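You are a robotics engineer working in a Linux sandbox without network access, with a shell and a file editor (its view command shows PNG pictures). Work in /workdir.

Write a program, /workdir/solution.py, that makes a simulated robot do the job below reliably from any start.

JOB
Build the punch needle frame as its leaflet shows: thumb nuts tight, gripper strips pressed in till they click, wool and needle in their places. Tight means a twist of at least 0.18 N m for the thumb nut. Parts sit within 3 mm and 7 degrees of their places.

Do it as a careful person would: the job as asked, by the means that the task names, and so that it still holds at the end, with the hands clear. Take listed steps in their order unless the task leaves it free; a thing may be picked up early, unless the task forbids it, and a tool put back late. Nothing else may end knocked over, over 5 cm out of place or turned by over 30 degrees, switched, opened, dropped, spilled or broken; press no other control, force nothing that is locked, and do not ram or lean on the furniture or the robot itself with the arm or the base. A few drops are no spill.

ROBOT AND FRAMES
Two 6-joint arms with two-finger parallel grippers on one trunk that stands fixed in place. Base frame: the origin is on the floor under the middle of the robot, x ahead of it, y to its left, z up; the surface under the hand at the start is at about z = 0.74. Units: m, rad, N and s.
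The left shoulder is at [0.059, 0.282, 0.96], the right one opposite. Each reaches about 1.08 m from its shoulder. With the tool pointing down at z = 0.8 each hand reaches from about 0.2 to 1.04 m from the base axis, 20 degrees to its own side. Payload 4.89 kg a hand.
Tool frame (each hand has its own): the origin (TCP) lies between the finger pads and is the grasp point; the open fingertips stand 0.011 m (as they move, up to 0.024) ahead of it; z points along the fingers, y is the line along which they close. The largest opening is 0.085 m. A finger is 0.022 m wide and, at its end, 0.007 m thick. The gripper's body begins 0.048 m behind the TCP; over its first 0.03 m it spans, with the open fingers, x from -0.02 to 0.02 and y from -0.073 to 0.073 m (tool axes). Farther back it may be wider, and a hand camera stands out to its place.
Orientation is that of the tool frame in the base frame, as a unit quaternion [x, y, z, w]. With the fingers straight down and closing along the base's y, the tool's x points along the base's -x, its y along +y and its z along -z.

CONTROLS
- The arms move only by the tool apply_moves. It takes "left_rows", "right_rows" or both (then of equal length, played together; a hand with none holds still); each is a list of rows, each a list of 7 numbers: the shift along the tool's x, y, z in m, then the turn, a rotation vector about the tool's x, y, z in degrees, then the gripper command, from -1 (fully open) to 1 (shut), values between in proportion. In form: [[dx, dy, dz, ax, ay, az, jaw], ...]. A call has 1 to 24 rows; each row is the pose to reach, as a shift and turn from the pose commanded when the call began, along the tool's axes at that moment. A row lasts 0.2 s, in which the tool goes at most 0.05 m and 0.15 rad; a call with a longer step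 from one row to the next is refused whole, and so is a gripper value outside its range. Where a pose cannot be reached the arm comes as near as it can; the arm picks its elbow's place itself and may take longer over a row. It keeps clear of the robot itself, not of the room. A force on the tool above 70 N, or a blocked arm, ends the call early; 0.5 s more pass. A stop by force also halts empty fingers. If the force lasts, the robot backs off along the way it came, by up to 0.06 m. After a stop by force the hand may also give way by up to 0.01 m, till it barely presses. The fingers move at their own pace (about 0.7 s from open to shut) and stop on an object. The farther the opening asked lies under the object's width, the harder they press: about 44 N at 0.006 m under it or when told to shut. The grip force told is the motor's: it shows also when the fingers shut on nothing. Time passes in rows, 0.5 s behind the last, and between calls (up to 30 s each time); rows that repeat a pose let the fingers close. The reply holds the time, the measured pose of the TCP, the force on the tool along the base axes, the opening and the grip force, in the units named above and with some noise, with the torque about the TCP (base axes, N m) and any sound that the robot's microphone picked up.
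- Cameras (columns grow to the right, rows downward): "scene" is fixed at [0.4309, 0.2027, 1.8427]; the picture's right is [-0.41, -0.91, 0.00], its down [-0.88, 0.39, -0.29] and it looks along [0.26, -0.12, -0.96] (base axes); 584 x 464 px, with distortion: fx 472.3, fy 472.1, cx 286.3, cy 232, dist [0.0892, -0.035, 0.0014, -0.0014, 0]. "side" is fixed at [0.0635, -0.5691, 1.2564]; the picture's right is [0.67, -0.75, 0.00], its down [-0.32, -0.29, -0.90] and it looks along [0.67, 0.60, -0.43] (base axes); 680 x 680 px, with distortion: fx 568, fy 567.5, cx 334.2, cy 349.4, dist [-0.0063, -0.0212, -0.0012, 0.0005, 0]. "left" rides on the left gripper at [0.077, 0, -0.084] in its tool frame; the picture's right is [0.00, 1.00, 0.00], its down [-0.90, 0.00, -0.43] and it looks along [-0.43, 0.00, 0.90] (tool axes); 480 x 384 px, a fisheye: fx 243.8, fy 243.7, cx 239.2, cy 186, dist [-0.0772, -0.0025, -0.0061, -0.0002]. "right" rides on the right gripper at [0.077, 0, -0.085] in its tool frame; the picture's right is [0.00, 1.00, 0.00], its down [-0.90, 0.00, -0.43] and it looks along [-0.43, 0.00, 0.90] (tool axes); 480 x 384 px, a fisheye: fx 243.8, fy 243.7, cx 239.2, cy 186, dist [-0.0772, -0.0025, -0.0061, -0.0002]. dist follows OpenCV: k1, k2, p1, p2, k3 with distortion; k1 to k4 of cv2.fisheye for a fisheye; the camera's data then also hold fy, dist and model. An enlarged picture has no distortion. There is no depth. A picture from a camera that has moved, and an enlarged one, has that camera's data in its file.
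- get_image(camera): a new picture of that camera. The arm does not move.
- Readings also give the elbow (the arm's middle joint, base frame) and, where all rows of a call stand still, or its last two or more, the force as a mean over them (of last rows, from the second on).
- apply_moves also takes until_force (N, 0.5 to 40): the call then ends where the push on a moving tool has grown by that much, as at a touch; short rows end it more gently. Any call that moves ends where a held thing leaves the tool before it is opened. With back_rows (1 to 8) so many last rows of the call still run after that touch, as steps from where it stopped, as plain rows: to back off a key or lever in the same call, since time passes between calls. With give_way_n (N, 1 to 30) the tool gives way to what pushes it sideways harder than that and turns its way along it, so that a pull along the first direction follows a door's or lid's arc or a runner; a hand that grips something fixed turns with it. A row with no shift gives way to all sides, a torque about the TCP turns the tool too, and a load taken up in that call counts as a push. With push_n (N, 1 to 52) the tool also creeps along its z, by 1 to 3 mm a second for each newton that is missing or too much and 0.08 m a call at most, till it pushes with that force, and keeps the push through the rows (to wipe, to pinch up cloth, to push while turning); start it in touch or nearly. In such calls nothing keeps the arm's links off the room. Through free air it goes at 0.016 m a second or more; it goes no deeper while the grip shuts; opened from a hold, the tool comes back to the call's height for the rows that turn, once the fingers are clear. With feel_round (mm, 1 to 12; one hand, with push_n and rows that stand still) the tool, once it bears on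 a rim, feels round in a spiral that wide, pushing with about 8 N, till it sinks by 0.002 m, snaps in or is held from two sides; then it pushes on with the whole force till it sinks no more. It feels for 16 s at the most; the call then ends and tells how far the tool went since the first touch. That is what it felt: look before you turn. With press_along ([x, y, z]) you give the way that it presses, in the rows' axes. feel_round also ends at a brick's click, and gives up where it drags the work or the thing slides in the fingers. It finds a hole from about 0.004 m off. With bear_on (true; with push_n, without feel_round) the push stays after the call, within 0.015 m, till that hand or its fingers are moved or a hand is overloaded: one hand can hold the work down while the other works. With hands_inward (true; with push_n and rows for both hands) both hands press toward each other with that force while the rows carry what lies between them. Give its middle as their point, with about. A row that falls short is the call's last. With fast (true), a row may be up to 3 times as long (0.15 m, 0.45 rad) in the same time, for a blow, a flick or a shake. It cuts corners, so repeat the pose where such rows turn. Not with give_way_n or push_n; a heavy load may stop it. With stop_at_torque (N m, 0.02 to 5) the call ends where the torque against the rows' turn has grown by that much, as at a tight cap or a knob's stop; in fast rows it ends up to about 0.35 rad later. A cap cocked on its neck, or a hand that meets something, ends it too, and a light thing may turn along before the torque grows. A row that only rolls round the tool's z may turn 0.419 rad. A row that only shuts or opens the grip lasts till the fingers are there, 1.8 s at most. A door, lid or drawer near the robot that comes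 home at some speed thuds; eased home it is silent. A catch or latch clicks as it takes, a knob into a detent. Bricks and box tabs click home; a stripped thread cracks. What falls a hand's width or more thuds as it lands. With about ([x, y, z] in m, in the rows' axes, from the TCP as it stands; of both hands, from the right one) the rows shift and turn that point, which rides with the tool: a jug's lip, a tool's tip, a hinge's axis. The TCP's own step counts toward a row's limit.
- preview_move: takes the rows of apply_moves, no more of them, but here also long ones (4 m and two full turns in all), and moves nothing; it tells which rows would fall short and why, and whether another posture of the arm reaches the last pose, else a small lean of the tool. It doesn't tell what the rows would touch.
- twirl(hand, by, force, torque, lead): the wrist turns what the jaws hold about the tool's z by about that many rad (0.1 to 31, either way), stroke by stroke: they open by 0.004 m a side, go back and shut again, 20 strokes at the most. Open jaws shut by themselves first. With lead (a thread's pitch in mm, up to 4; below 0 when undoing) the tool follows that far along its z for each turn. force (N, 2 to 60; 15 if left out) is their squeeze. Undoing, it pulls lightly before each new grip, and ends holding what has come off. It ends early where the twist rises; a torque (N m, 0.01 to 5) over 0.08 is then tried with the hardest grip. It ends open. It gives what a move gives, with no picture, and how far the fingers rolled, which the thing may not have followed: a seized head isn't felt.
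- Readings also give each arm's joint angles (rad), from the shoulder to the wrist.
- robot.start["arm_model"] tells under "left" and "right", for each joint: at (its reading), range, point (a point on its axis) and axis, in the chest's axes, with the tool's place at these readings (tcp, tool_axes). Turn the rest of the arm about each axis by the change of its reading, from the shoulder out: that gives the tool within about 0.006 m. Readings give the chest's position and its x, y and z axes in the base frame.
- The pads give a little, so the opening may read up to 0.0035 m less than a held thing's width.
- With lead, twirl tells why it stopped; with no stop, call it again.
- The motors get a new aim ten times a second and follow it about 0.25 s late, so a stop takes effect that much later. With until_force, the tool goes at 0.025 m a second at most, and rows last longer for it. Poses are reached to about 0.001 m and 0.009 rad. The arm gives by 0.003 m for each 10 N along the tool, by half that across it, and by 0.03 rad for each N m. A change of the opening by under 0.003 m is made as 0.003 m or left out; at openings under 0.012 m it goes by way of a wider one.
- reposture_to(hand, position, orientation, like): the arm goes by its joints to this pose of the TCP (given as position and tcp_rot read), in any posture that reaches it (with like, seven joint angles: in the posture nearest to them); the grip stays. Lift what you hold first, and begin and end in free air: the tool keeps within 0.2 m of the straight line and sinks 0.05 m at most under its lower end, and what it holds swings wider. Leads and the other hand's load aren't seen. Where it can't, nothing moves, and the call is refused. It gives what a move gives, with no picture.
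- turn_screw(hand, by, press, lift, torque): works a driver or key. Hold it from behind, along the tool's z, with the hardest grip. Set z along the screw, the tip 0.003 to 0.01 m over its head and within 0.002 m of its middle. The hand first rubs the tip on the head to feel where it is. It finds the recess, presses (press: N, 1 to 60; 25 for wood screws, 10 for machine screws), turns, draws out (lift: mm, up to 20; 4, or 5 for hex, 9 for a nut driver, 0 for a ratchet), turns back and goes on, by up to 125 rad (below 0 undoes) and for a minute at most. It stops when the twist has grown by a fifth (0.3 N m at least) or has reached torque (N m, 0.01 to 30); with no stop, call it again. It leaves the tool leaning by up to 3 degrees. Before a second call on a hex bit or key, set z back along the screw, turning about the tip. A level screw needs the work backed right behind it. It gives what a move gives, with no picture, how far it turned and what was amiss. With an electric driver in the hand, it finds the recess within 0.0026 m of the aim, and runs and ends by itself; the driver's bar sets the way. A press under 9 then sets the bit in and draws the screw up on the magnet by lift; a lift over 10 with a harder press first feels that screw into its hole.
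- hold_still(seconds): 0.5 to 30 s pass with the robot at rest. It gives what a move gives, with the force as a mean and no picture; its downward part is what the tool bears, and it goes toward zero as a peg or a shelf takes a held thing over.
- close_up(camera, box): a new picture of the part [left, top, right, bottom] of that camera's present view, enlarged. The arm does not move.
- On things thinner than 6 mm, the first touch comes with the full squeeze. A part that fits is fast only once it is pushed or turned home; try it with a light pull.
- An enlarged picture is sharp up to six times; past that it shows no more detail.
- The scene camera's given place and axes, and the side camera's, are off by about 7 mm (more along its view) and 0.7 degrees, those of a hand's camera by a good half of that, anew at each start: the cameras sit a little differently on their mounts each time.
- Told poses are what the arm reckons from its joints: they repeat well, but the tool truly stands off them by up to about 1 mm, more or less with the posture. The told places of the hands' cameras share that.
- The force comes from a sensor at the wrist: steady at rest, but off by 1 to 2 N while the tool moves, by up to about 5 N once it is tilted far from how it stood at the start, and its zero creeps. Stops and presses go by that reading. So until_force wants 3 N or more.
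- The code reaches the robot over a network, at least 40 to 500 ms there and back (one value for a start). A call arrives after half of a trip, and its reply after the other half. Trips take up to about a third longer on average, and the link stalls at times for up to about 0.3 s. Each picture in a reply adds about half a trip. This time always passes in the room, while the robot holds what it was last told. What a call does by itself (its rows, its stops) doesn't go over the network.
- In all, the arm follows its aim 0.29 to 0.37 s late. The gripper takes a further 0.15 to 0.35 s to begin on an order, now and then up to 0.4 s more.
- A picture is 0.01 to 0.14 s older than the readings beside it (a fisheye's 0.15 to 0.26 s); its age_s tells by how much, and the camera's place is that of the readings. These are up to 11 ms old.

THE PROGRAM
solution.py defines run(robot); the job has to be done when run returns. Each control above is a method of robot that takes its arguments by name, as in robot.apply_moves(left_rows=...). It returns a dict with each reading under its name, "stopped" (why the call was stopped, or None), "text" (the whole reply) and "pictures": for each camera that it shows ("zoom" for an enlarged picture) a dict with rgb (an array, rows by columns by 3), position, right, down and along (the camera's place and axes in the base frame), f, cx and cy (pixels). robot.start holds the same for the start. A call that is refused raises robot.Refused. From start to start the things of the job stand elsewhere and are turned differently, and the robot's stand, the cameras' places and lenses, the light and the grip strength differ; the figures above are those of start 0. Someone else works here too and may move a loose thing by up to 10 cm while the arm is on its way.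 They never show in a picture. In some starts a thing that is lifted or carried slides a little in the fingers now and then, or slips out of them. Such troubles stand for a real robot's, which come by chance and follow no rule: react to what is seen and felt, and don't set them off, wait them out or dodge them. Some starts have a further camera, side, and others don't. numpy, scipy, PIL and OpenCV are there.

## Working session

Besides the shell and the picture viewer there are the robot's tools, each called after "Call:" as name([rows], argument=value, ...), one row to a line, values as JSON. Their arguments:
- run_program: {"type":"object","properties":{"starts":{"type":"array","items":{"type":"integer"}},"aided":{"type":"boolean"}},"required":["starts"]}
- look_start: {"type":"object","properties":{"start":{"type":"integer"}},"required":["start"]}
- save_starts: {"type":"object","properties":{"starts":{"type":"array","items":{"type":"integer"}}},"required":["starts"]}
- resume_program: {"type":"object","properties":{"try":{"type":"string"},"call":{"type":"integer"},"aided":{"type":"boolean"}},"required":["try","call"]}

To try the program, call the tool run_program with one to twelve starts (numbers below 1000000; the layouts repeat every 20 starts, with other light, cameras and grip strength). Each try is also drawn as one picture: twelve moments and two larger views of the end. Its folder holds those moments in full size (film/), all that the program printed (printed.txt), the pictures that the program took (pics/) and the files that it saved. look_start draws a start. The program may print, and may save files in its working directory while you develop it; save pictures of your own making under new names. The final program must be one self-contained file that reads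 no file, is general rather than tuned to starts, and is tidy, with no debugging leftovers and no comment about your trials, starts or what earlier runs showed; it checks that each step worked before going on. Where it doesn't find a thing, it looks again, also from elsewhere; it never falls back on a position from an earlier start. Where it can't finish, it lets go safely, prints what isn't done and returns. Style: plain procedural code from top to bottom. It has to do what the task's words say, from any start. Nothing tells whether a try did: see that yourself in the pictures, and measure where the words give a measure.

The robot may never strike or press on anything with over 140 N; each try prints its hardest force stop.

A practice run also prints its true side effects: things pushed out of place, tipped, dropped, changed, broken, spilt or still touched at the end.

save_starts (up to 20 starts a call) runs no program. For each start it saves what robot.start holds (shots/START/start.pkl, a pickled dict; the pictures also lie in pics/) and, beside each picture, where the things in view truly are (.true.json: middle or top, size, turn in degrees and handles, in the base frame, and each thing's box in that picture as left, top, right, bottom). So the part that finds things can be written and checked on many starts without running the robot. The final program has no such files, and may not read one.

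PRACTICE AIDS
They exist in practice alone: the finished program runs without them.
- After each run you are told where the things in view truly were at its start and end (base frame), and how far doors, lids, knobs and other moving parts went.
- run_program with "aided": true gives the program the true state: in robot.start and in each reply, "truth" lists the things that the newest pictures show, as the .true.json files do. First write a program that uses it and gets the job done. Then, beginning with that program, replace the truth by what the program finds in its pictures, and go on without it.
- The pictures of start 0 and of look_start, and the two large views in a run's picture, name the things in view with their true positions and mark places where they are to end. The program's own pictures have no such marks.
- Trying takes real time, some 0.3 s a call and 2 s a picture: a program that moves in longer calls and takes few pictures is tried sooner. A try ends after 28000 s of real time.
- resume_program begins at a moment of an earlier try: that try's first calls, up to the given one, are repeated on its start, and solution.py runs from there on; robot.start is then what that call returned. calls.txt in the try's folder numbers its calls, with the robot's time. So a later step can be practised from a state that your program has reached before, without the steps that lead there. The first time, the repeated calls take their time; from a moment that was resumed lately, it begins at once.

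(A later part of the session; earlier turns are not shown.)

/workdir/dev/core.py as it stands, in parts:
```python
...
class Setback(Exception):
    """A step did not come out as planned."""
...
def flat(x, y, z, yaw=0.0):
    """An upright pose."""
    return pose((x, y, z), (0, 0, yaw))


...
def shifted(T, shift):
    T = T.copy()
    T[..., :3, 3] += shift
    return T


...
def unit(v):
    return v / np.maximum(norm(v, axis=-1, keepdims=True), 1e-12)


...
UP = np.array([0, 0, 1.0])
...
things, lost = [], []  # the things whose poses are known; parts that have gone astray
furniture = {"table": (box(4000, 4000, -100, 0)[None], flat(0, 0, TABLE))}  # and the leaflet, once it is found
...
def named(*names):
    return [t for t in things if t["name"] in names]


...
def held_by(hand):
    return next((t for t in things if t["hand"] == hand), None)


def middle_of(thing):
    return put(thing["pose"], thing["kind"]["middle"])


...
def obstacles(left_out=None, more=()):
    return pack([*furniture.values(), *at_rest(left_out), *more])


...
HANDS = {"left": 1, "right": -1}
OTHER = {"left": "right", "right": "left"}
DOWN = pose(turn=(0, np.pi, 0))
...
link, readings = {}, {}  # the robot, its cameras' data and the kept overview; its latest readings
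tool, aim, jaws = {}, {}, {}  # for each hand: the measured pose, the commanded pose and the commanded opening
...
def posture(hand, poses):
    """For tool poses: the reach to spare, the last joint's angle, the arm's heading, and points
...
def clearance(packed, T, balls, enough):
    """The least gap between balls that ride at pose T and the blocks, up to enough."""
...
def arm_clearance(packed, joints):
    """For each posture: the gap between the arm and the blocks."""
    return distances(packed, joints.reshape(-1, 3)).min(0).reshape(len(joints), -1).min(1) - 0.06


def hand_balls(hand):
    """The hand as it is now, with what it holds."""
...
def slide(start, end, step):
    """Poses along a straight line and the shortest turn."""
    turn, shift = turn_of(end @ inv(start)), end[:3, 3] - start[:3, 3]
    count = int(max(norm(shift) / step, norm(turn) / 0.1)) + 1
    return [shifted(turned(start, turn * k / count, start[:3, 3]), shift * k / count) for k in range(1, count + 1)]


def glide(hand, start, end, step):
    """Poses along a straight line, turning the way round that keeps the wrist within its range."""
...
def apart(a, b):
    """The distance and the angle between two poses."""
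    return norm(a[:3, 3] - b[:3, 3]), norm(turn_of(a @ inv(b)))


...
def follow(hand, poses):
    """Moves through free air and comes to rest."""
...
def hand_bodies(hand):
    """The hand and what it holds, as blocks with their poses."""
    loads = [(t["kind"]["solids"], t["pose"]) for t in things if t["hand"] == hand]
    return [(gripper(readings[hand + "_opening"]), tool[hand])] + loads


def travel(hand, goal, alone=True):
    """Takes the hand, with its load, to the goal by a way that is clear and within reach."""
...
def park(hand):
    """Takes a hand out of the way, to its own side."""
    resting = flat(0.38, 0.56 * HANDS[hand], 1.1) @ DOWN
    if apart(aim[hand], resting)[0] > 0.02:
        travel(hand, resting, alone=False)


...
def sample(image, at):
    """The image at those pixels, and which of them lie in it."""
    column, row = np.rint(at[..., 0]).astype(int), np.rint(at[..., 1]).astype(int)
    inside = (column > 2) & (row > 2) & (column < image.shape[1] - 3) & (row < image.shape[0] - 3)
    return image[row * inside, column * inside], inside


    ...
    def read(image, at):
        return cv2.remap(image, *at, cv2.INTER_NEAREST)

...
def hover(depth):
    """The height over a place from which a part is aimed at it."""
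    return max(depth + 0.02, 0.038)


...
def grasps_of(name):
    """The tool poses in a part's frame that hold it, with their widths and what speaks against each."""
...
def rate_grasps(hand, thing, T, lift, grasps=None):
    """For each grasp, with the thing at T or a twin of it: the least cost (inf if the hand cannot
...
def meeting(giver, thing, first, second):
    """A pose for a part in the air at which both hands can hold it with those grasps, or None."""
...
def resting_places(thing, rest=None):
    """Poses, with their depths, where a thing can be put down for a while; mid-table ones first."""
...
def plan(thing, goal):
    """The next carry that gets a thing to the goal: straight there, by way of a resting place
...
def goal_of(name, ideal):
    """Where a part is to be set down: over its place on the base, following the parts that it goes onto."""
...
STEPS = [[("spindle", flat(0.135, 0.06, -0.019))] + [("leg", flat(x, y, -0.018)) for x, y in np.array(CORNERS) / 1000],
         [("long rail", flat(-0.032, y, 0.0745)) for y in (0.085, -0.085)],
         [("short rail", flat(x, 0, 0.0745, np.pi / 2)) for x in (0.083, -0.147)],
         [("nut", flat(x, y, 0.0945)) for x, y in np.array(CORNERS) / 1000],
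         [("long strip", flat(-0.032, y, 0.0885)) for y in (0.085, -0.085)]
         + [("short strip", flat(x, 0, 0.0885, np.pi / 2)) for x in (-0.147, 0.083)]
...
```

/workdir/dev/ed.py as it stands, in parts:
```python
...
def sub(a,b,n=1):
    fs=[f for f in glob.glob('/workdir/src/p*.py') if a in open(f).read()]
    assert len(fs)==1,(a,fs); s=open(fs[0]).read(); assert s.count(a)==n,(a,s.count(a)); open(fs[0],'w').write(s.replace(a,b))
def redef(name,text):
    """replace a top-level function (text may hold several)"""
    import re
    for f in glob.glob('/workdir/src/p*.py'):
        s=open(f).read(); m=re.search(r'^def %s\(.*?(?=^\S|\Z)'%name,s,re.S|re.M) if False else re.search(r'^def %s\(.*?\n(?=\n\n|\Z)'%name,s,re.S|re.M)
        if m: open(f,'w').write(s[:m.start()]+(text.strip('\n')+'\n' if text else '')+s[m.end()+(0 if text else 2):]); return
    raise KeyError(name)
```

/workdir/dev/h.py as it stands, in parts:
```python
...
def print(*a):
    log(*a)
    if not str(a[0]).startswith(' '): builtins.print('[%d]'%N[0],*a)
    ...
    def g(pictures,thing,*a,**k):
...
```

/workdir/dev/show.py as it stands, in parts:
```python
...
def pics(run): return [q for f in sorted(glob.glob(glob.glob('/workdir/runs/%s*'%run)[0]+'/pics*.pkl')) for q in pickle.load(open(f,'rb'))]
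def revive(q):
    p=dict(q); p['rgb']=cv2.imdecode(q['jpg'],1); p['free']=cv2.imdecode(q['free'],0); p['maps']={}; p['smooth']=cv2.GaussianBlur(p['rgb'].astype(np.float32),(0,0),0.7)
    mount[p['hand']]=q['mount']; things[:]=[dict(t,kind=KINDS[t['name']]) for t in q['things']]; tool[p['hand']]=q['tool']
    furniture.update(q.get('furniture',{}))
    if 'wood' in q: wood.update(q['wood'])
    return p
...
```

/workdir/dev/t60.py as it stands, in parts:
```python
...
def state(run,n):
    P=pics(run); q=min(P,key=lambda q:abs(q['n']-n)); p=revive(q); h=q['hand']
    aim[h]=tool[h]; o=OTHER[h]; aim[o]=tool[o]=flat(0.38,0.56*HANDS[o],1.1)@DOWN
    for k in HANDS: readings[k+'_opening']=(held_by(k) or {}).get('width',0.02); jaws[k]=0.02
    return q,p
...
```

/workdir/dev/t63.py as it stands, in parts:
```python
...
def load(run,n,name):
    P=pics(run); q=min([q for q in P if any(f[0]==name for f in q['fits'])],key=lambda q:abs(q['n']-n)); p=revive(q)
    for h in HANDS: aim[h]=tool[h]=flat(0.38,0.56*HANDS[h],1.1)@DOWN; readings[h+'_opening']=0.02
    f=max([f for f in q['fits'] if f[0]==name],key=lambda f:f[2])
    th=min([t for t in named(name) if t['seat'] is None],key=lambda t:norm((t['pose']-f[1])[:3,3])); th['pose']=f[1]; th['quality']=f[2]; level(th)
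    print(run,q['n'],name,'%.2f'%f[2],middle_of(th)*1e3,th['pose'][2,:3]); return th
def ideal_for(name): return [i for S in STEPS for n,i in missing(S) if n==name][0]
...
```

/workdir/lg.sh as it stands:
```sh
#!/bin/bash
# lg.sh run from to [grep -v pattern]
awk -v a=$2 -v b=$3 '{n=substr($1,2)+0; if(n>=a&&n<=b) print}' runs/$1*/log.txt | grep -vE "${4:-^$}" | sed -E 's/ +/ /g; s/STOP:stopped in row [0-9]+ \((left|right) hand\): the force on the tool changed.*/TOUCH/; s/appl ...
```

View /tmp/s.png

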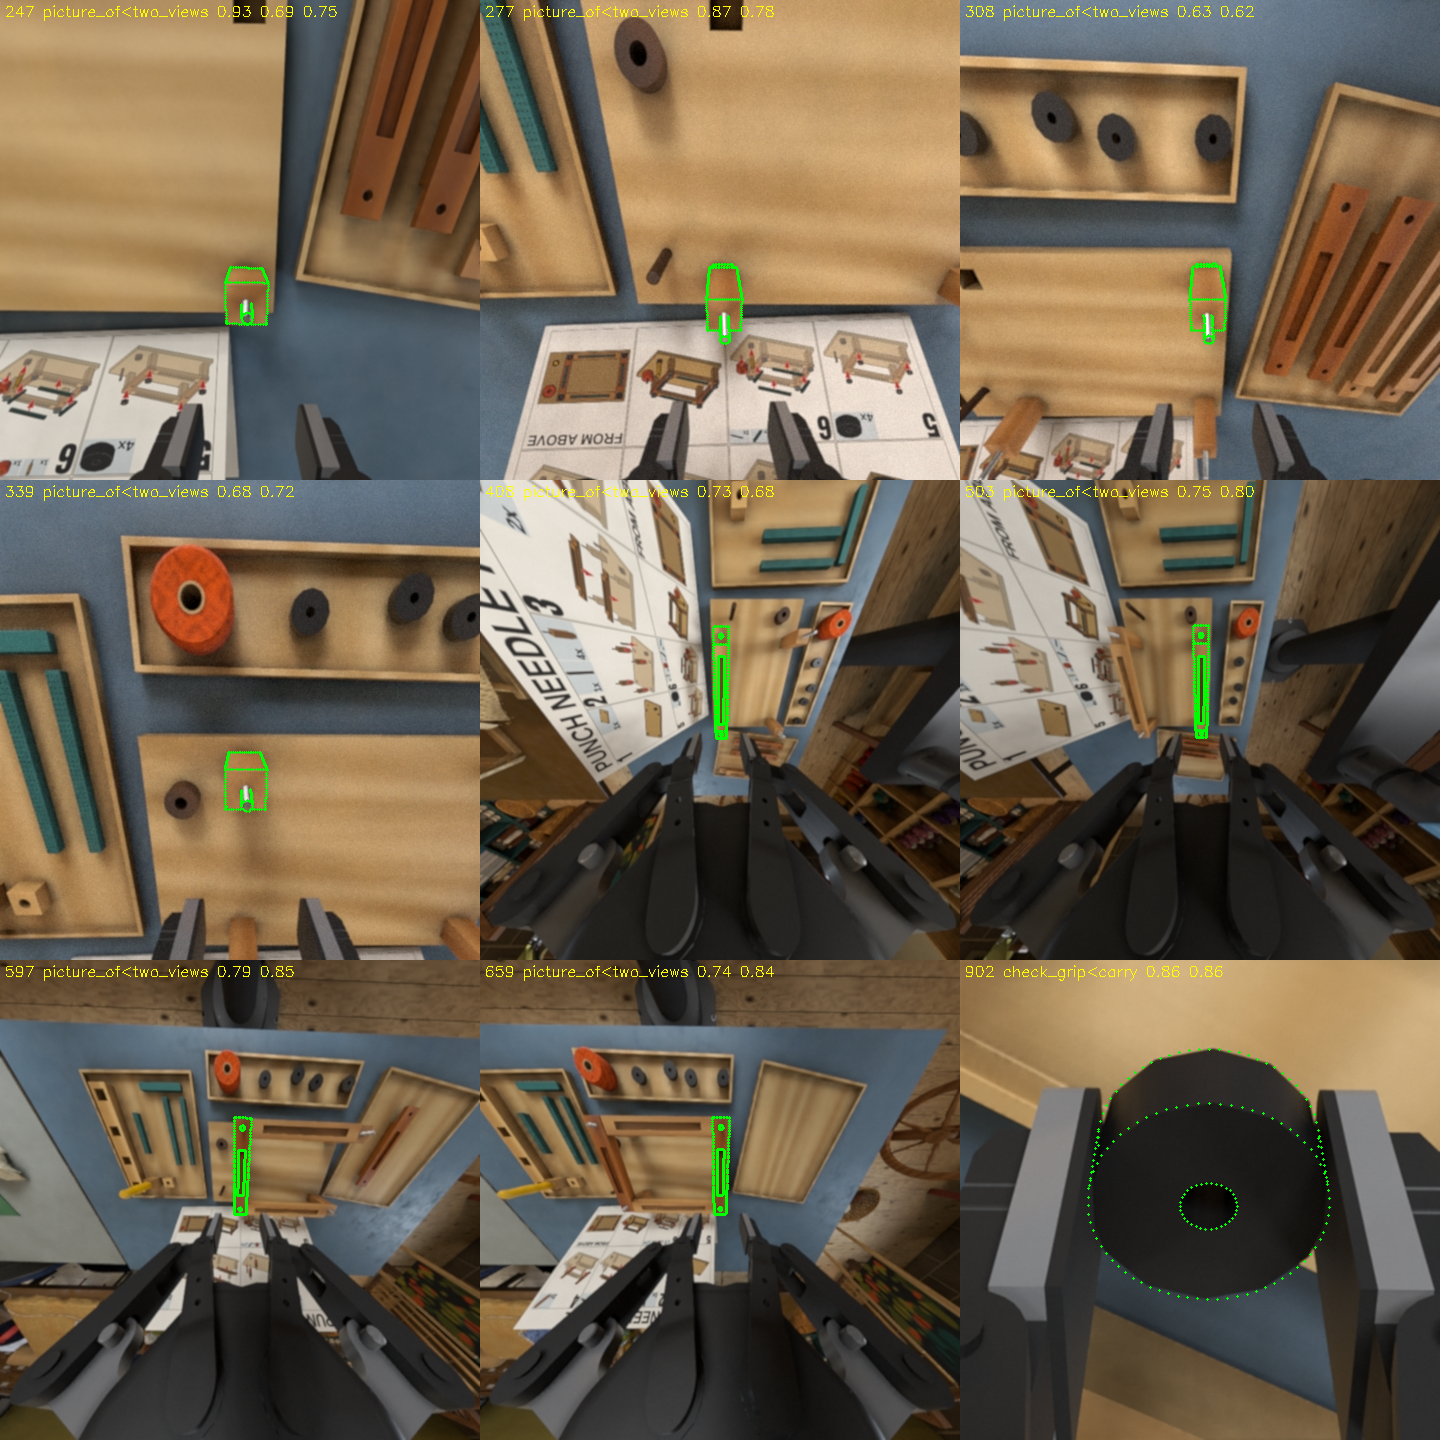

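```bash
cd /workdir; grep -E "INJECT|hunted|signs|Setback|==|plan |thud|STOP:.*(70|blocked)" runs/033_start138/log.txt | awk '{n=substr($1,2)+0; if(n>1083&&n<1430)print}' | cut -c1-150; python3 dev/show.py 033_start138 1130 1150 1200 1250 1300 1350 -r
```

```text
[1092]   plan long strip left pass  cost 1.74 lean 0 open 28 grasp [-16.   22.2   8. ] 14s
[1142] == 15 short strip
[1146]   plan short strip right pass  cost 2.11 lean 0 open 22 grasp [ 32.  -25.7   8. ] 22s
[1192] == 16 short strip
[1196]   plan short strip right   cost 0.26 lean 0 open 24 grasp [-0.   0.  32.7] 1s
[1206] Setback: the short strip has slipped out.
[1218] == 16 short strip
[1223]   plan short strip right   cost 0.26 lean 0 open 24 grasp [-0.   0.  32.7] 3s
[1232]   INJECT short strip travel 11
[1233]      . apply_moves right {} p [748.8  31.8 925.5] F [0.2, 0.2, -0.2] M [-0.05, 0.01, 0.01] w 27.9 g 0  heard: thud
[1234] Setback: the short strip has slipped out.
[1245] == 16 short strip
[1250] Setback: there is no way to take the short strip.
[1261] == 16 wool
[1266]   plan wool left   cost 0.06 lean 0 open 66 grasp [-0.   0.  37.1] 5s
[1277]   INJECT wool travel 9
[1278]      . apply_moves left {} p [660.4 -10.8 932.9] F [-0.5, 0.2, -0.1] M [-0.02, -0.09, 0.02] w 69.9 g 0  heard: thud
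[1279] Setback: the wool has slipped out.
[1289] == 16 wool
[1291]   signs [[644.0, 4.0]]
[1301]   hunted wool ('0.84 1.04', array([614.6,  -8.4, 781.8]), array([15.8,  0.1, 98.7])) 46s
[1301]   plan wool left   cost 0.23 lean 9 open 66 grasp [-0.   0.  31.1] 3s
[1333] == 17 needle
[1337]   plan needle right   cost 0.03 lean 0 open 32 grasp [ -0.   0. 106.] 5s
[1363] == 18 short strip
[1378] == 18 short strip
[1382]   plan short strip left pass  cost 2.08 lean 0 open 28 grasp [-32.  -25.7   8. ] 21s
[1393] Setback: the short strip has slipped out.
[1404] == 18 short strip
[1409]   plan short strip left pass  cost 2.33 lean 0 open 28 grasp [-32.  -25.7   8. ] 10s
[1419] Setback: the left hand has no clear way.
```

View /tmp/s.png

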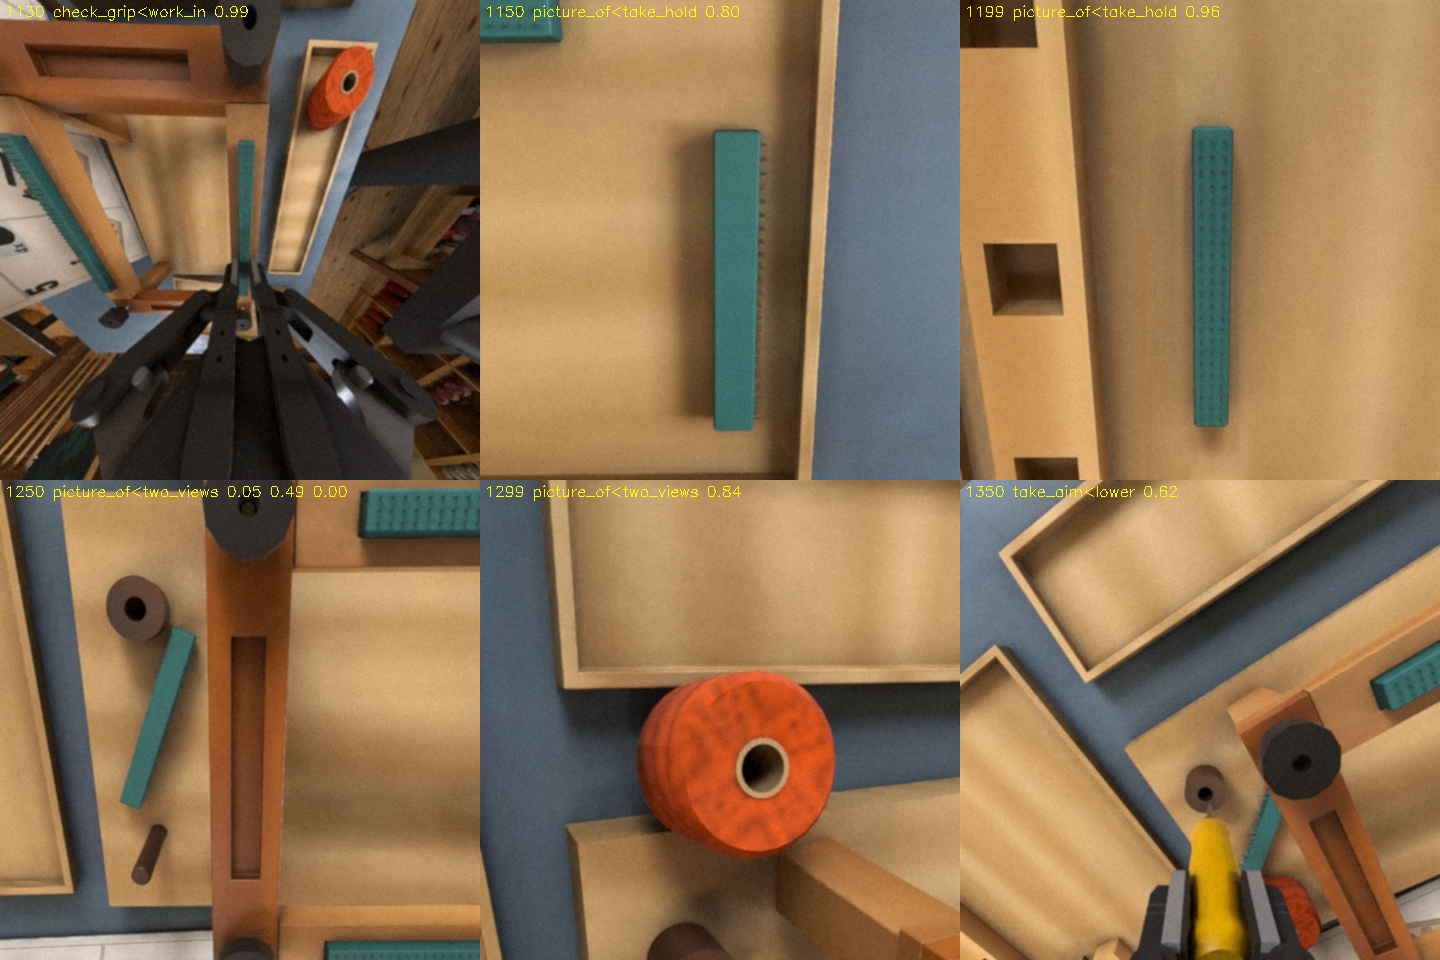

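```bash
cd /workdir; W=170 ./lg.sh 033_start138 1363 1470 "relocate|trim|scan_along" | head -60; python3 dev/show.py 033_start138 1382 1392 1409 1419 1423 1450
```

```text
[1363] CHECKPOINT 18 6000s
[1363] == 18 short strip
[1367] fit examine short strip 0.47 d [ 0.2 1.2 -0.9] [ 0 0 -23] at [750.7 31. 856.1] 
[1367] fit examine short strip 0.48 d [0.1 0.2 0.1] [-2 4 -5] at [750.8 31.2 856.2] 
[1367] fit reconsider short strip 0.91 d [ 0. -0. -0.] [0 0 0] at [752.8 -1.2 770. ] 
[1371] fit examine short strip 0.88 d [ 0.1 -0.4 -0.4] [0 0 4] at [752.9 -1.5 769.6] 
[1371] fit examine short strip 0.93 d [ 0.1 0.1 -0.4] [ 0 0 -1] at [752.9 -1.4 769.2] 
[1375] . right {'until_force': 4} p [745.2 -9.9 801.4] F [0.7, -1.7, 2.9] M [-0.02, 0.07, 0.07] w 0.0 g 38 TOUCH
[1376] . right {'push_n': 7} p [730.5 -24.9 801.5] F [2.2, 1.2, 8.2] M [-0.01, 0.13, 0.14] w 0.0 g 37 
[1378] == 18 short strip
[1382] fit examine short strip 0.77 d [-0.2 -0. -0.2] [ 0 0 -3] at [737.3 -17.1 769.8] 
[1382] fit examine short strip 0.78 d [ 0. 0. -0.1] [0 0 0] at [737.3 -17.1 769.7] 
[1382] plan short strip left pass cost 2.08 lean 0 open 28 grasp [-32. -25.7 8. ] 21s
[1386] fit take_hold short strip 0.81 d [-0.2 1.2 -0. ] [ 0 0 -1] at [737. -15.9 770. ] 
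[1390] . left {'until_force': 5.0} p [754.1 -44. 795.6] F [0.4, 0.1, 0.1] M [-0.01, 0.03, 0.02] w 27.5 g 0 
[1391] closed w 16.0 g 41 [0.2, 0.3, 0.2]
[1392] . left {'until_force': 8} p [753.9 -43.9 816. ] F [0.3, 0.3, -0.5] M [-0.02, 0.03, 0.0] w 8.8 g 0 STOP:stopped in row 5 (left hand): the held thing left the tool; 
[1393] ! the short strip has slipped out
[1393] Setback: the short strip has slipped out.
[1394] . left {'until_force': 8} p [754. -43.7 910. ] F [0.2, 0.3, -0.5] M [-0.03, 0.0, 0.0] w 9.2 g 0 
[1396] fit check_base base 0.64 d [-0.7 0.9 0.8] [ 0 0 -4] at [749.5 113.6 764.8] 
[1404] == 18 short strip
[1409] fit examine short strip 0.69 d [ 0.2 -1.6 -0.8] [ 0 0 33] at [737.3 -18.6 769.2] 
[1409] fit examine short strip 0.74 d [-0.1 -0.1 0. ] [-13 22 3] at [737.2 -18.6 769. ] 
[1409] fit examine short strip 0.69 d [-0. 0. -0.1] [0 0 1] at [737.3 -18.6 769.1] 
[1409] fit examine short strip 0.74 d [-0.1 -0.1 0.1] [-13 22 3] at [737.2 -18.6 769. ] 
[1409] plan short strip left pass cost 2.33 lean 0 open 28 grasp [-32. -25.7 8. ] 10s
[1413] fit take_hold short strip 0.77 d [-0.7 1.2 -0.1] [ 0 0 -1] at [736.6 -17.3 769.9] 
[1416] . left {'until_force': 5.0} p [754.4 -45.5 795.5] F [0.2, 0.1, 0.1] M [0.0, 0.01, 0.01] w 27.9 g 0 
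[1417] closed w 16.0 g 46 [-0.1, -0.1, 0.7]
[1418] . left {'until_force': 8} p [754.9 -45.2 846. ] F [0.2, 0.3, -0.8] M [-0.03, 0.0, 0.0] w 16.0 g 47 
[1419] fit check_grip short strip 0.83 d [-0. -0.2 0.1] [0 0 0] at [736.8 -17.7 820.3] 
[1419] fit check_grip short strip 0.83 d [-0. -0.2 0.1] [0 0 0] at [736.8 -17.7 820.3] 
[1419] ! the left hand has no clear way
[1419] Setback: the left hand has no clear way.
[1420] . left {'until_force': 8} p [754.8 -45.3 909.7] F [0.1, 0.2, -0.7] M [-0.02, -0.01, 0.0] w 16.0 g 47 
[1424] fit check_base base 0.72 d [ 0.1 -1.6 1. ] [0 0 6] at [749.6 112. 765. ] 
[1432] ! the left hand has no clear way
[1432] ! the short strip cannot be put there as it is held
[1432] ! the short strip cannot be put there as it is held
[1432] ! the short strip cannot be put there as it is held
[1432] ! the short strip cannot be put there as it is held
[1432] ! the short strip cannot be put there as it is held
[1432] ! the short strip cannot be put there as it is held
[1432] ! the short strip cannot be put there as it is held
[1432] ! the short strip cannot be put there as it is held
[1434] . left {'until_force': 5.0} p [578.8 114.9 787.8] F [-0.1, 0.4, 0.4] M [-0.06, -0.04, 0.01] w 16.0 g 47 TOUCH
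[1436] == 18 short strip
[1436] hunt short strip [546.8 115.8 762. ] False
[1438] signs [[557.0, 116.0]]
[1444] fit examine short strip 0.74 d [-0.6 0.3 0.3] [ 0 0 -2] at [546.9 109. 761.1] 
[1444] fit examine short strip 0.76 d [-0.1 0.2 0.3] [29 -2 0] at [546.8 109.2 761.2] 
[1444] fit examine short strip 0.75 d [-0. -0. 0.2] [0 0 2] at [546.9 123. 761.3] 
[1444] fit examine short strip 0.76 d [-0.1 0.2 0.1] [29 -2 -2] at [546.9 123.2 761.7] 
[1450] fit examine short strip 0.76 d [-0.1 0.6 -0.5] [ 0 0 10] at [546.9 123.1 761.8] 
[1450] fit examine short strip 0.78 d [ 0.1 -0. -0.2] [0 0 1] at [546.9 123. 761.6] 
[1450] hunted short strip ('0.78 0.98', array([546.9, 116. , 761.6]), array([ 0., 100., -0.])) 92s
[1450] plan short strip left pass cost 1.59 lean 0 open 28 grasp [-16. -20.2 8. ] 22s
[1453] fit take_hold short strip 0.76 d [ 0.1 -0.4 -0.1] [ 0 0 -1] at [547.1 122.6 761.5] 
[1455] . left {'until_force': 5.0} p [563.3 114.5 782.3] F [0.0, 0.4, 0.1] M [-0.05, -0.02, 0.01] w 28.3 g 0 
```

View /tmp/s.png

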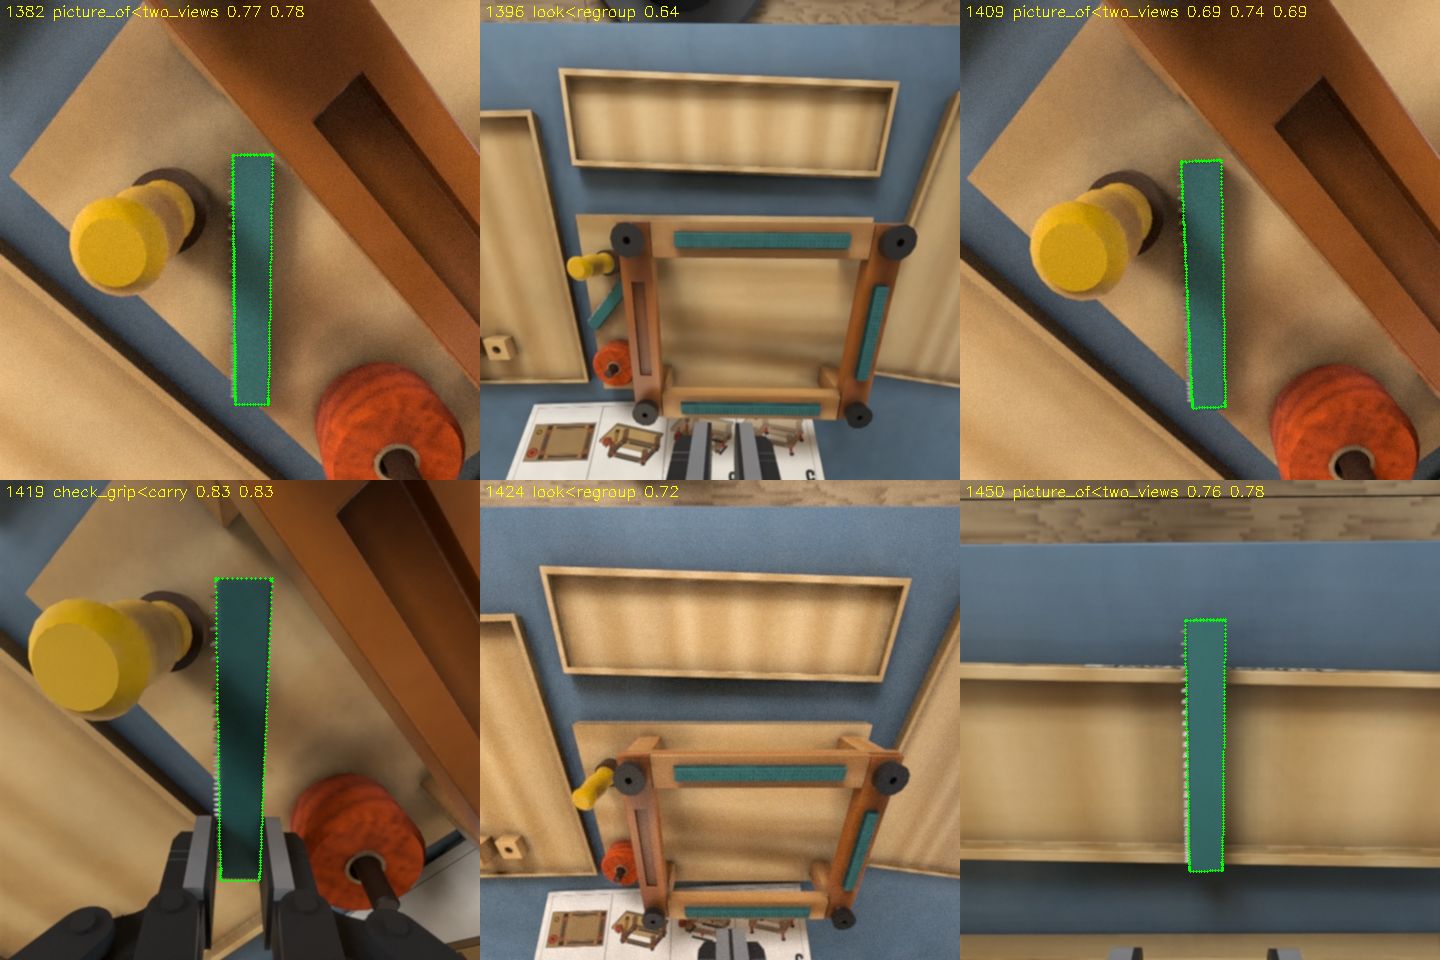

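```bash
cd /workdir; W=175 ./lg.sh 033_start138 1455 1700 "relocate|trim|scan_along|fit " | head -60
```

```text
[1455] . left {'until_force': 5.0} p [563.3 114.5 782.3] F [0.0, 0.4, 0.1] M [-0.05, -0.02, 0.01] w 28.3 g 0 
[1456] closed w 16.0 g 47 [0.2, 0.6, 0.2]
[1457] . left {'until_force': 8} p [562.9 114.6 832. ] F [-0.2, 0.1, -0.6] M [0.0, -0.05, 0.0] w 16.0 g 46 
[1458] INJECT short strip travel 5
[1460] ! the short strip has slipped out
[1460] Setback: the short strip has slipped out.
[1470] == 18 short strip
[1470] hunt short strip [594.8 65.4 874.9] False
[1472] signs [[633.0, 57.0]]
[1508] hunted short strip ('0.69 0.89', array([650.7, 52.1, 771. ]), array([ 0., -0., -100.])) 202s
[1508] plan short strip right pass cost 3.28 lean 30 open 24 grasp [-42.1 0. -10.5] 21s
[1516] . right {'until_force': 5.0} p [612.4 38.5 788.9] F [0.4, -1.3, 0.3] M [0.12, 0.06, 0.14] w 23.9 g 0 
[1517] closed w 12.0 g 47 [0.0, -1.2, 0.5]
[1518] . right {'until_force': 8} p [612.2 38.6 838.9] F [0.1, -1.2, -0.1] M [0.13, 0.03, 0.11] w 12.0 g 47 
[1519] ! the right hand has no clear way
[1519] Setback: the right hand has no clear way.
[1520] . right {'until_force': 8} p [612.1 38.8 903.2] F [-0.7, -2.0, -3.3] M [0.04, 0.18, 0.1] w 12.0 g 47 TOUCH
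[1535] ! the right hand has no clear way
[1535] ! the short strip cannot be put there as it is held
[1535] ! the short strip cannot be put there as it is held
[1535] ! the short strip cannot be put there as it is held
[1535] ! the short strip cannot be put there as it is held
[1535] ! the short strip cannot be put there as it is held
[1535] ! the short strip cannot be put there as it is held
[1535] ! the short strip cannot be put there as it is held
[1535] ! the short strip cannot be put there as it is held
[1538] . right {'until_force': 5.0} p [516.6 115.2 818.1] F [0.2, 0.1, 1.3] M [-0.07, 0.02, 0.02] w 12.0 g 47 TOUCH
[1540] == 18 short strip
[1540] hunt short strip [546.2 115.2 782. ] False
[1542] signs [[551.0, 117.0]]
[1554] hunted short strip ('0.66 0.86', array([543.1, 114.2, 761.7]), array([-14.1, -99. , 3.3])) 68s
[1554] plan short strip left pass cost 1.62 lean 7 open 28 grasp [ 5.2 19.5 8. ] 7s
[1559] . left {'until_force': 5.0} p [540.5 116.9 781.7] F [0.1, 0.3, 0.4] M [-0.02, 0.0, 0.01] w 28.3 g 0 
[1561] ! the fingers missed the short strip
[1561] closed w 27.9 g 0 [-0.1, 0.4, 0.2]
[1561] Setback: the fingers missed the short strip.
[1562] . left {'until_force': 8} p [540.2 116.8 910.4] F [0.4, 0.6, -0.2] M [-0.06, 0.02, 0.0] w 27.9 g 0 
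[1574] == 18 short strip
[1574] hunt short strip [542.9 116.3 761.8] False
[1576] signs [[549.0, 120.0]]
[1588] hunted short strip ('0.67 0.87', array([543.6, 117. , 762. ]), array([-15.4, 98.8, -2.7])) 66s
[1588] plan short strip left pass cost 1.60 lean 6 open 28 grasp [ 5.2 -19.5 8. ] 17s
[1595] . left {'until_force': 5.0} p [541. 117.5 781.4] F [0.1, 0.6, 0.7] M [-0.07, 0.0, 0.02] w 27.9 g 0 
[1597] ! the fingers missed the short strip
[1597] closed w 27.9 g 0 [0.3, 0.5, 0.6]
[1597] Setback: the fingers missed the short strip.
[1598] . left {'until_force': 8} p [540.2 117.4 910.1] F [0.2, 0.6, 0.0] M [-0.05, 0.0, -0.01] w 27.9 g 0 
[1610] LEFT ['short strip']
[1610] CHECKPOINT 99 7412s
[1610] DONE 18 7412s
```

```bash
cd /workdir/dev; cat > t65.py <<'E'
from t63 import *
th=load('033_start137',709,'nut'); g=goal_of('nut',ideal_for('nut')); print(g[:3,3],th['pose'][:3,2])
poses,widths,flaws=grasps_of('nut'); tilt=np.round(np.degrees(np.arccos(-poses[:,2,2].clip(-1,1)))).astype(int); print(len(poses),np.unique(tilt,return_counts=True))
for h in HANDS:
    t=time.time(); a=rate_grasps(h,th,th['pose'],0.05)[0]; t1=time.time()-t; b=rate_grasps(h,th,g,0.043)[0]
    print(h,'pick',np.unique(tilt[a<np.inf],return_counts=True),'put',np.unique(tilt[b<np.inf],return_counts=True),'%.1f %.1f'%(t1,time.time()-t-t1))
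print([(t['name'],middle_of(t)*1e3) for t in named('wool','base','narrow tray')])
for rest in th['kind']['rests']:
  for pl,d in itertools.islice(resting_places(th,rest),4):
    print(pl[:3,3]*1e3,pl[:3,2],[(h,np.unique(tilt[rate_grasps(h,th,pl,0.045)[0]<np.inf])) for h in HANDS])
E
timeout 550 python3 t65.py
```

```text
033_start137 709 nut 0.89 [470.68 164.3  760.62] [-0.05  1.    0.01]
[0.56 0.07 0.87] [ 0.77 -0.64  0.01]
288 (array([  0,  15,  30,  45,  60,  75,  90, 105, 120, 135, 150, 165, 180]), array([12, 24, 24, 24, 24, 24, 24, 24, 24, 24, 24, 24, 12]))
left pick (array([ 75,  90, 105]), array([ 4,  8, 16])) put (array([ 0, 15, 30, 45, 60]), array([12, 24, 24, 24, 24])) 0.2 0.8
right pick (array([ 75,  90, 105, 120, 135, 150]), array([ 4, 12, 16, 16, 16,  4])) put (array([ 0, 15, 30, 45, 60]), array([12, 24, 24, 24, 24])) 0.5 0.8
[('base', array([638.05, 157.38, 764.23])), ('narrow tray', array([452.55, 152.2 , 747.  ])), ('wool', array([454.77,  31.6 , 767.06]))]
[454.65 104.82 746.  ] [0. 0. 1.] [('left', array([ 0, 15, 30, 45])), ('right', array([ 0, 15, 30, 45]))]
[454.65 104.82 746.  ] [0. 0. 1.] [('left', array([ 0, 15, 30, 45])), ('right', array([ 0, 15, 30, 45]))]
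[452.55 152.2  746.  ] [0. 0. 1.] [('left', array([ 0, 15, 30, 45])), ('right', array([ 0, 15, 30, 45]))]
[452.55 152.2  746.  ] [0. 0. 1.] [('left', array([ 0, 15, 30, 45])), ('right', array([ 0, 15, 30, 45]))]
[455.    96.82 759.09] [-0.04  1.    0.  ] [('left', array([ 30,  45,  60,  75,  90, 105, 120, 135])), ('right', array([ 30,  45,  60,  75,  90, 105, 120, 135]))]
[456.72 104.91 759.09] [1.   0.04 0.  ] [('left', array([ 90, 105, 120, 135, 150])), ('right', array([ 90, 105, 120, 135, 150]))]
[446.65 104.46 759.09] [1.   0.04 0.  ] [('left', array([ 90, 105, 120, 135, 150])), ('right', array([ 90, 105, 120, 135, 150]))]
[436.59 104.02 759.09] [1.   0.04 0.  ] [('left', array([ 75,  90, 105, 120, 135, 150])), ('right', array([ 75,  90, 105, 120, 135, 150]))]
[454.65 104.82 762.  ] [ 0.  0. -1.] [('left', array([165, 180])), ('right', array([165, 180]))]
[454.65 104.82 762.  ] [-0.  0. -1.] [('left', array([165, 180])), ('right', array([165, 180]))]
[452.55 152.2  762.  ] [ 0.  0. -1.] [('left', array([165, 180])), ('right', array([165, 180]))]
[452.55 152.2  762.  ] [-0.  0. -1.] [('left', array([165, 180])), ('right', array([165, 180]))]
```

```bash
cd /workdir; rm -rf src_ctx10; cp -r src src_ctx10; cat dev/ed.py
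python3 - <<'E'
import sys; sys.path.insert(0,'dev')
from ed import *
redef('ways_to','''def climbs(hand, T, height, step):
    """Ways from a pose up to that height: straight, or drawing in toward the shoulder where the arm is stretched."""
    rise, inward = max(height - T[2, 3], 0), unit(([0.06, 0.42 * HANDS[hand], 0] - T[:3, 3]) * [1, 1, 0])
    for straight, back in ((0, 0), (0, 0.03), (0, 0.08), (0.03, 0.04), (0.07, 0.04), (0.03, 0.1), (0.07, 0.1)):
        knee = shifted(T, min(straight, rise) * UP)
        yield [T, *slide(T, knee, step), *slide(knee, shifted(T, rise * UP + min(back, rise) * inward), step)]
''')
redef('travel','''def travel(hand, goal, alone=True):
    """Takes the hand, with its load, to the goal by the lowest way that is clear and within reach:
    it rises, crosses and sinks again."""
    if alone:
        park(OTHER[hand])
    start, step = aim[hand], 0.022 if held_by(hand) else 0.04
    packed, balls = obstacles(more=hand_bodies(OTHER[hand])), hand_balls(hand)
    ends = [(T, clearance(packed, T, balls, 0.012) - 0.002) for T in (start, goal)]
    least_spare = min(posture(hand, start[None])[0][0], 0)

    def is_free(way, needed):
        spare, roll, _, joints = posture(hand, np.array(way))
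        return (spare.min() >= least_spare and np.abs(np.diff(roll)).max() < 1
                and arm_clearance(packed, joints).min() >= 0
                and all(clearance(packed, T, balls, needed) >= needed
                        for a, b in zip(way, way[1:]) for T in slide(a, b, 0.014)))

    for height in np.arange(min(start[2, 3], goal[2, 3]), 1.25, 0.02):
        ups, downs = ((way for way in climbs(hand, T, height, 0.75 * step) if is_free(way, needed))
                      for T, needed in ends)
        for up, down in itertools.product(itertools.islice(ups, 2), itertools.islice(downs, 2)):
            across = glide(hand, up[-1], down[-1], step)
            if is_free([up[-1], *across], 0.012):
                way = [*up, *across, *down[::-1]]
                return follow(hand, [b for a, b in zip(way, way[1:]) if sum(apart(a, b)) > 1e-6] or [goal])
    raise Setback(f"the {hand} hand has no clear way")
''')
E
cat src/p*.py > dev/core.py; cat > dev/t66.py <<'E'
# old against new travel on recorded pairs of poses
from t60 import *
import importlib.util,random
open('/tmp/oldcore.py','w').write(''.join(open(f).read() for f in sorted(glob.glob('/workdir/src_ctx10/p*.py'))))
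sys.path.insert(0,'/tmp'); import oldcore as O
def trial(M,hand,start,goal):
    M.things[:]=things; M.furniture.update(furniture); M.readings.update(readings); M.tool.update(tool); M.aim.update(aim); M.aim[hand]=start
    out=[]; M.follow=lambda h,p:out.append(p); t=time.time()
    try: M.travel(hand,goal,False)
    except M.Setback: return None,time.time()-t
    return out[0],time.time()-t
random.seed(1); T=[0,0]; n=0
for run in sys.argv[1:]:
    P=pics(run)
    pairs=[(a,b) for a,b in zip(P,P[1:]) if a['hand']==b['hand'] and b['n']-a['n']<5 and apart(a['tool'],b['tool'])[0]>0.02]
    for a,b in random.sample(pairs,45):
        revive(a); h=a['hand']; o=OTHER[h]; aim[o]=tool[o]=flat(0.38,0.56*HANDS[o],1.1)@DOWN
        for k in HANDS: readings[k+'_opening']=(held_by(k) or {}).get('width',0.02)
        (w0,t0),(w1,t1)=trial(O,h,a['tool'],b['tool']),trial(core,h,a['tool'],b['tool']); T[0]+=t0; T[1]+=t1; n+=1
        d=lambda w: w and (len(w),round(max(x[2,3] for x in w),3))
        if d(w0)!=d(w1): print(run,a['n'],a['by'],d(w0),d(w1),'%.1f %.1f'%(t0,t1))
print(n,T)
E
cd dev; timeout 560 python3 t66.py 033_start140 033_start143 033_start138
```

```text
import glob
def sub(a,b,n=1):
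    fs=[f for f in glob.glob('/workdir/src/p*.py') if a in open(f).read()]
    assert len(fs)==1,(a,fs); s=open(fs[0]).read(); assert s.count(a)==n,(a,s.count(a)); open(fs[0],'w').write(s.replace(a,b))
def redef(name,text):
    """replace a top-level function (text may hold several)"""
    import re
    for f in glob.glob('/workdir/src/p*.py'):
        s=open(f).read(); m=re.search(r'^def %s\(.*?(?=^\S|\Z)'%name,s,re.S|re.M) if False else re.search(r'^def %s\(.*?\n(?=\n\n|\Z)'%name,s,re.S|re.M)
        if m: open(f,'w').write(s[:m.start()]+(text.strip('\n')+'\n' if text else '')+s[m.end()+(0 if text else 2):]); return
    raise KeyError(name)
033_start140 689 check_grip<work_in (9, np.float64(1.005)) None 0.0 0.5
033_start140 494 check_grip<work_in (7, np.float64(0.941)) None 0.0 0.5
033_start140 306 check_grip<work_in (17, np.float64(0.942)) None 0.0 0.6
033_start140 1047 check_grip<carry (26, np.float64(0.913)) (26, np.float64(0.933)) 0.2 0.4
033_start140 422 check_grip<work_in (10, np.float64(0.936)) None 0.0 0.4
033_start140 556 check_grip<work_in (19, np.float64(1.024)) None 0.1 0.4
033_start140 711 check_grip<carry (22, np.float64(0.934)) (19, np.float64(0.934)) 0.1 0.2
033_start138 333 check_grip<work_in (7, np.float64(0.941)) None 0.0 0.5
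033_start138 591 check_grip<work_in (9, np.float64(1.003)) None 0.0 0.4
135 [2.824429750442505, 7.405951261520386]
```

```bash
cd /workdir; python3 - <<'E'
import sys; sys.path.insert(0,'dev')
from ed import *
sub('''        ups, downs = ((way for way in climbs(hand, T, height, 0.75 * step) if is_free(way, needed))
                      for T, needed in ends)
        for up, down in itertools.product(itertools.islice(ups, 2), itertools.islice(downs, 2)):
            across = glide(hand, up[-1], down[-1], step)
            if is_free([up[-1], *across], 0.012):
                way = [*up, *across, *down[::-1]]
                return follow(hand, [b for a, b in zip(way, way[1:]) if sum(apart(a, b)) > 1e-6] or [goal])
''','''        ups, downs = ([*itertools.islice((way for way in climbs(hand, T, height, step) if is_free(way, needed)), 2)]
                      for T, needed in ends)
        for up, down in itertools.product(ups, downs):
            across = glide(hand, up[-1], down[-1], step)
            if is_free([up[-1], *across], 0.012):
                way = [*up, *across, *down[::-1]]
                return follow(hand, [b for a, b in zip(way, way[1:]) if sum(apart(a, b)) > 1e-6] or [goal])
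''')
sub('''        yield [T, *slide(T, knee, step), *slide(knee, shifted(T, rise * UP + min(back, rise) * inward), step)]
''','''        top = shifted(T, rise * UP + min(back, rise) * inward)
        yield [T, *slide(T, knee, 0.75 * step), *slide(knee, top, 0.75 * step)]
''')
E
cat src/p*.py > dev/core.py; cd dev; timeout 500 python3 t66.py 033_start140 033_start143 033_start138 033_start154 033_start139; cat > t61.py <<'E'
from t60 import *
def ok(h,goal):
    out=[]; core.follow=lambda h,p:out.append(p)
    try: core.travel(h,goal,False); print('ok',len(out[0])); print(np.array(out[0])[:,:3,3][[0,1,2,3,4,5,6,7,-8,-7,-6,-5,-4,-3,-2,-1]]*1e3)
    except Setback as e: print(e)
q,p=state('033_start140',168); th=held_by('right')
held=q['fits'][-1][1]; th['pose']=th['origin']; th['hand']=None
w=plan(th,goal_of('leg',STEPS[0][1][1])); g=w['goal']
th['pose']=held; th['hand']='right'; th['grip']=inv(tool['right'])@th['pose']
costs, choices = rate_grasps('right', th, g, hover(w['depth']), [np.array([inv(th["grip"])]), [th["width"]], None])
ok('right',shifted(choices[0][0], hover(w['depth']) * UP) @ inv(th["grip"]))
q,p=state('033_start143',633); th=held_by('right')
g=goal_of('short rail',th['ideal']); first=inv(th['grip']); held=th['pose']; th['pose']=th['origin']; th['hand']=None
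w=plan(th,g); th['pose']=held; th['hand']='right'
T=meeting('right',th,first,w['second'][0]); ok('right',T@first)
E
python3 t61.py
```

```text
033_start140 1047 check_grip<carry (26, np.float64(0.913)) (26, np.float64(0.933)) 0.2 0.4
033_start140 711 check_grip<carry (22, np.float64(0.934)) (19, np.float64(0.934)) 0.1 0.2
033_start154 290 take_aim<lower (6, np.float64(0.933)) (7, np.float64(0.916)) 0.0 0.1
225 [5.0405049324035645, 7.903027534484863]
ok 33
[[ 793.5  -334.9   922.96]
 [ 793.5  -334.9   938.32]
 [ 793.5  -334.9   953.68]
 [ 787.33 -313.89  953.68]
 [ 781.16 -292.87  953.68]
 [ 774.98 -271.86  953.68]
 [ 768.81 -250.84  953.68]
 [ 762.64 -229.83  953.68]
 [ 651.53  148.44  953.68]
 [ 659.77  156.36  942.25]
 [ 668.01  164.28  930.82]
 [ 676.26  172.19  919.39]
 [ 684.5   180.11  907.96]
 [ 692.74  188.03  896.53]
 [ 700.98  195.95  885.1 ]
 [ 709.22  203.87  873.68]]
the right hand has no clear way
```

```bash
cd /workdir; python3 - <<'E'
import sys; sys.path.insert(0,'dev')
from ed import *
sub('''    ends = [(T, clearance(packed, T, balls, 0.012) - 0.002) for T in (start, goal)]
''','''    ends = [(T, clearance(packed, T, balls, 0.012)) for T in (start, goal)]
''')
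sub('''    for height in np.arange(min(start[2, 3], goal[2, 3]), 1.25, 0.02):
        ups, downs = ([*itertools.islice((way for way in climbs(hand, T, height, step) if is_free(way, needed)), 2)]
                      for T, needed in ends)
        for up, down in itertools.product(ups, downs):
            across = glide(hand, up[-1], down[-1], step)
            if is_free([up[-1], *across], 0.012):
''','''    for margin, height in itertools.product((0.012, 0.007), np.arange(min(start[2, 3], goal[2, 3]), 1.25, 0.02)):
        ups, downs = ([*itertools.islice((way for way in climbs(hand, T, height, step)
                                          if is_free(way, min(gap, margin) - 0.002)), 2)] for T, gap in ends)
        for up, down in itertools.product(ups, downs):
            across = glide(hand, up[-1], down[-1], step)
            if is_free([up[-1], *across], margin):
''')
E
cat src/p*.py > dev/core.py; cd dev; cat >> t61.py <<'E'
q,p=state('033_start138',1419); th=held_by('left'); ok('left',flat(0.55,0.2,1.0)@DOWN)
E
python3 t61.py | tail -36
```

```text
ok 33
[[ 793.5  -334.9   922.96]
 [ 793.5  -334.9   938.32]
 [ 793.5  -334.9   953.68]
 [ 787.33 -313.89  953.68]
 [ 781.16 -292.87  953.68]
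 [ 774.98 -271.86  953.68]
 [ 768.81 -250.84  953.68]
 [ 762.64 -229.83  953.68]
 [ 651.53  148.44  953.68]
 [ 659.77  156.36  942.25]
 [ 668.01  164.28  930.82]
 [ 676.26  172.19  919.39]
 [ 684.5   180.11  907.96]
 [ 692.74  188.03  896.53]
 [ 700.98  195.95  885.1 ]
 [ 709.22  203.87  873.68]]
ok 26
[[523.   387.2  838.4 ]
 [523.   387.2  852.4 ]
 [523.   387.2  866.4 ]
 [523.   387.2  880.4 ]
 [523.   387.2  894.4 ]
 [518.02 378.53 901.9 ]
 [513.05 369.85 909.4 ]
 [508.07 361.18 916.9 ]
 [492.36 140.12 924.4 ]
 [491.29 118.88 924.4 ]
 [490.22  97.64 924.4 ]
 [489.14  76.4  924.4 ]
 [488.07  55.16 924.4 ]
 [487.    33.93 924.4 ]
 [487.    33.93 912.14]
 [487.    33.93 899.88]]
the left hand has no clear way
```

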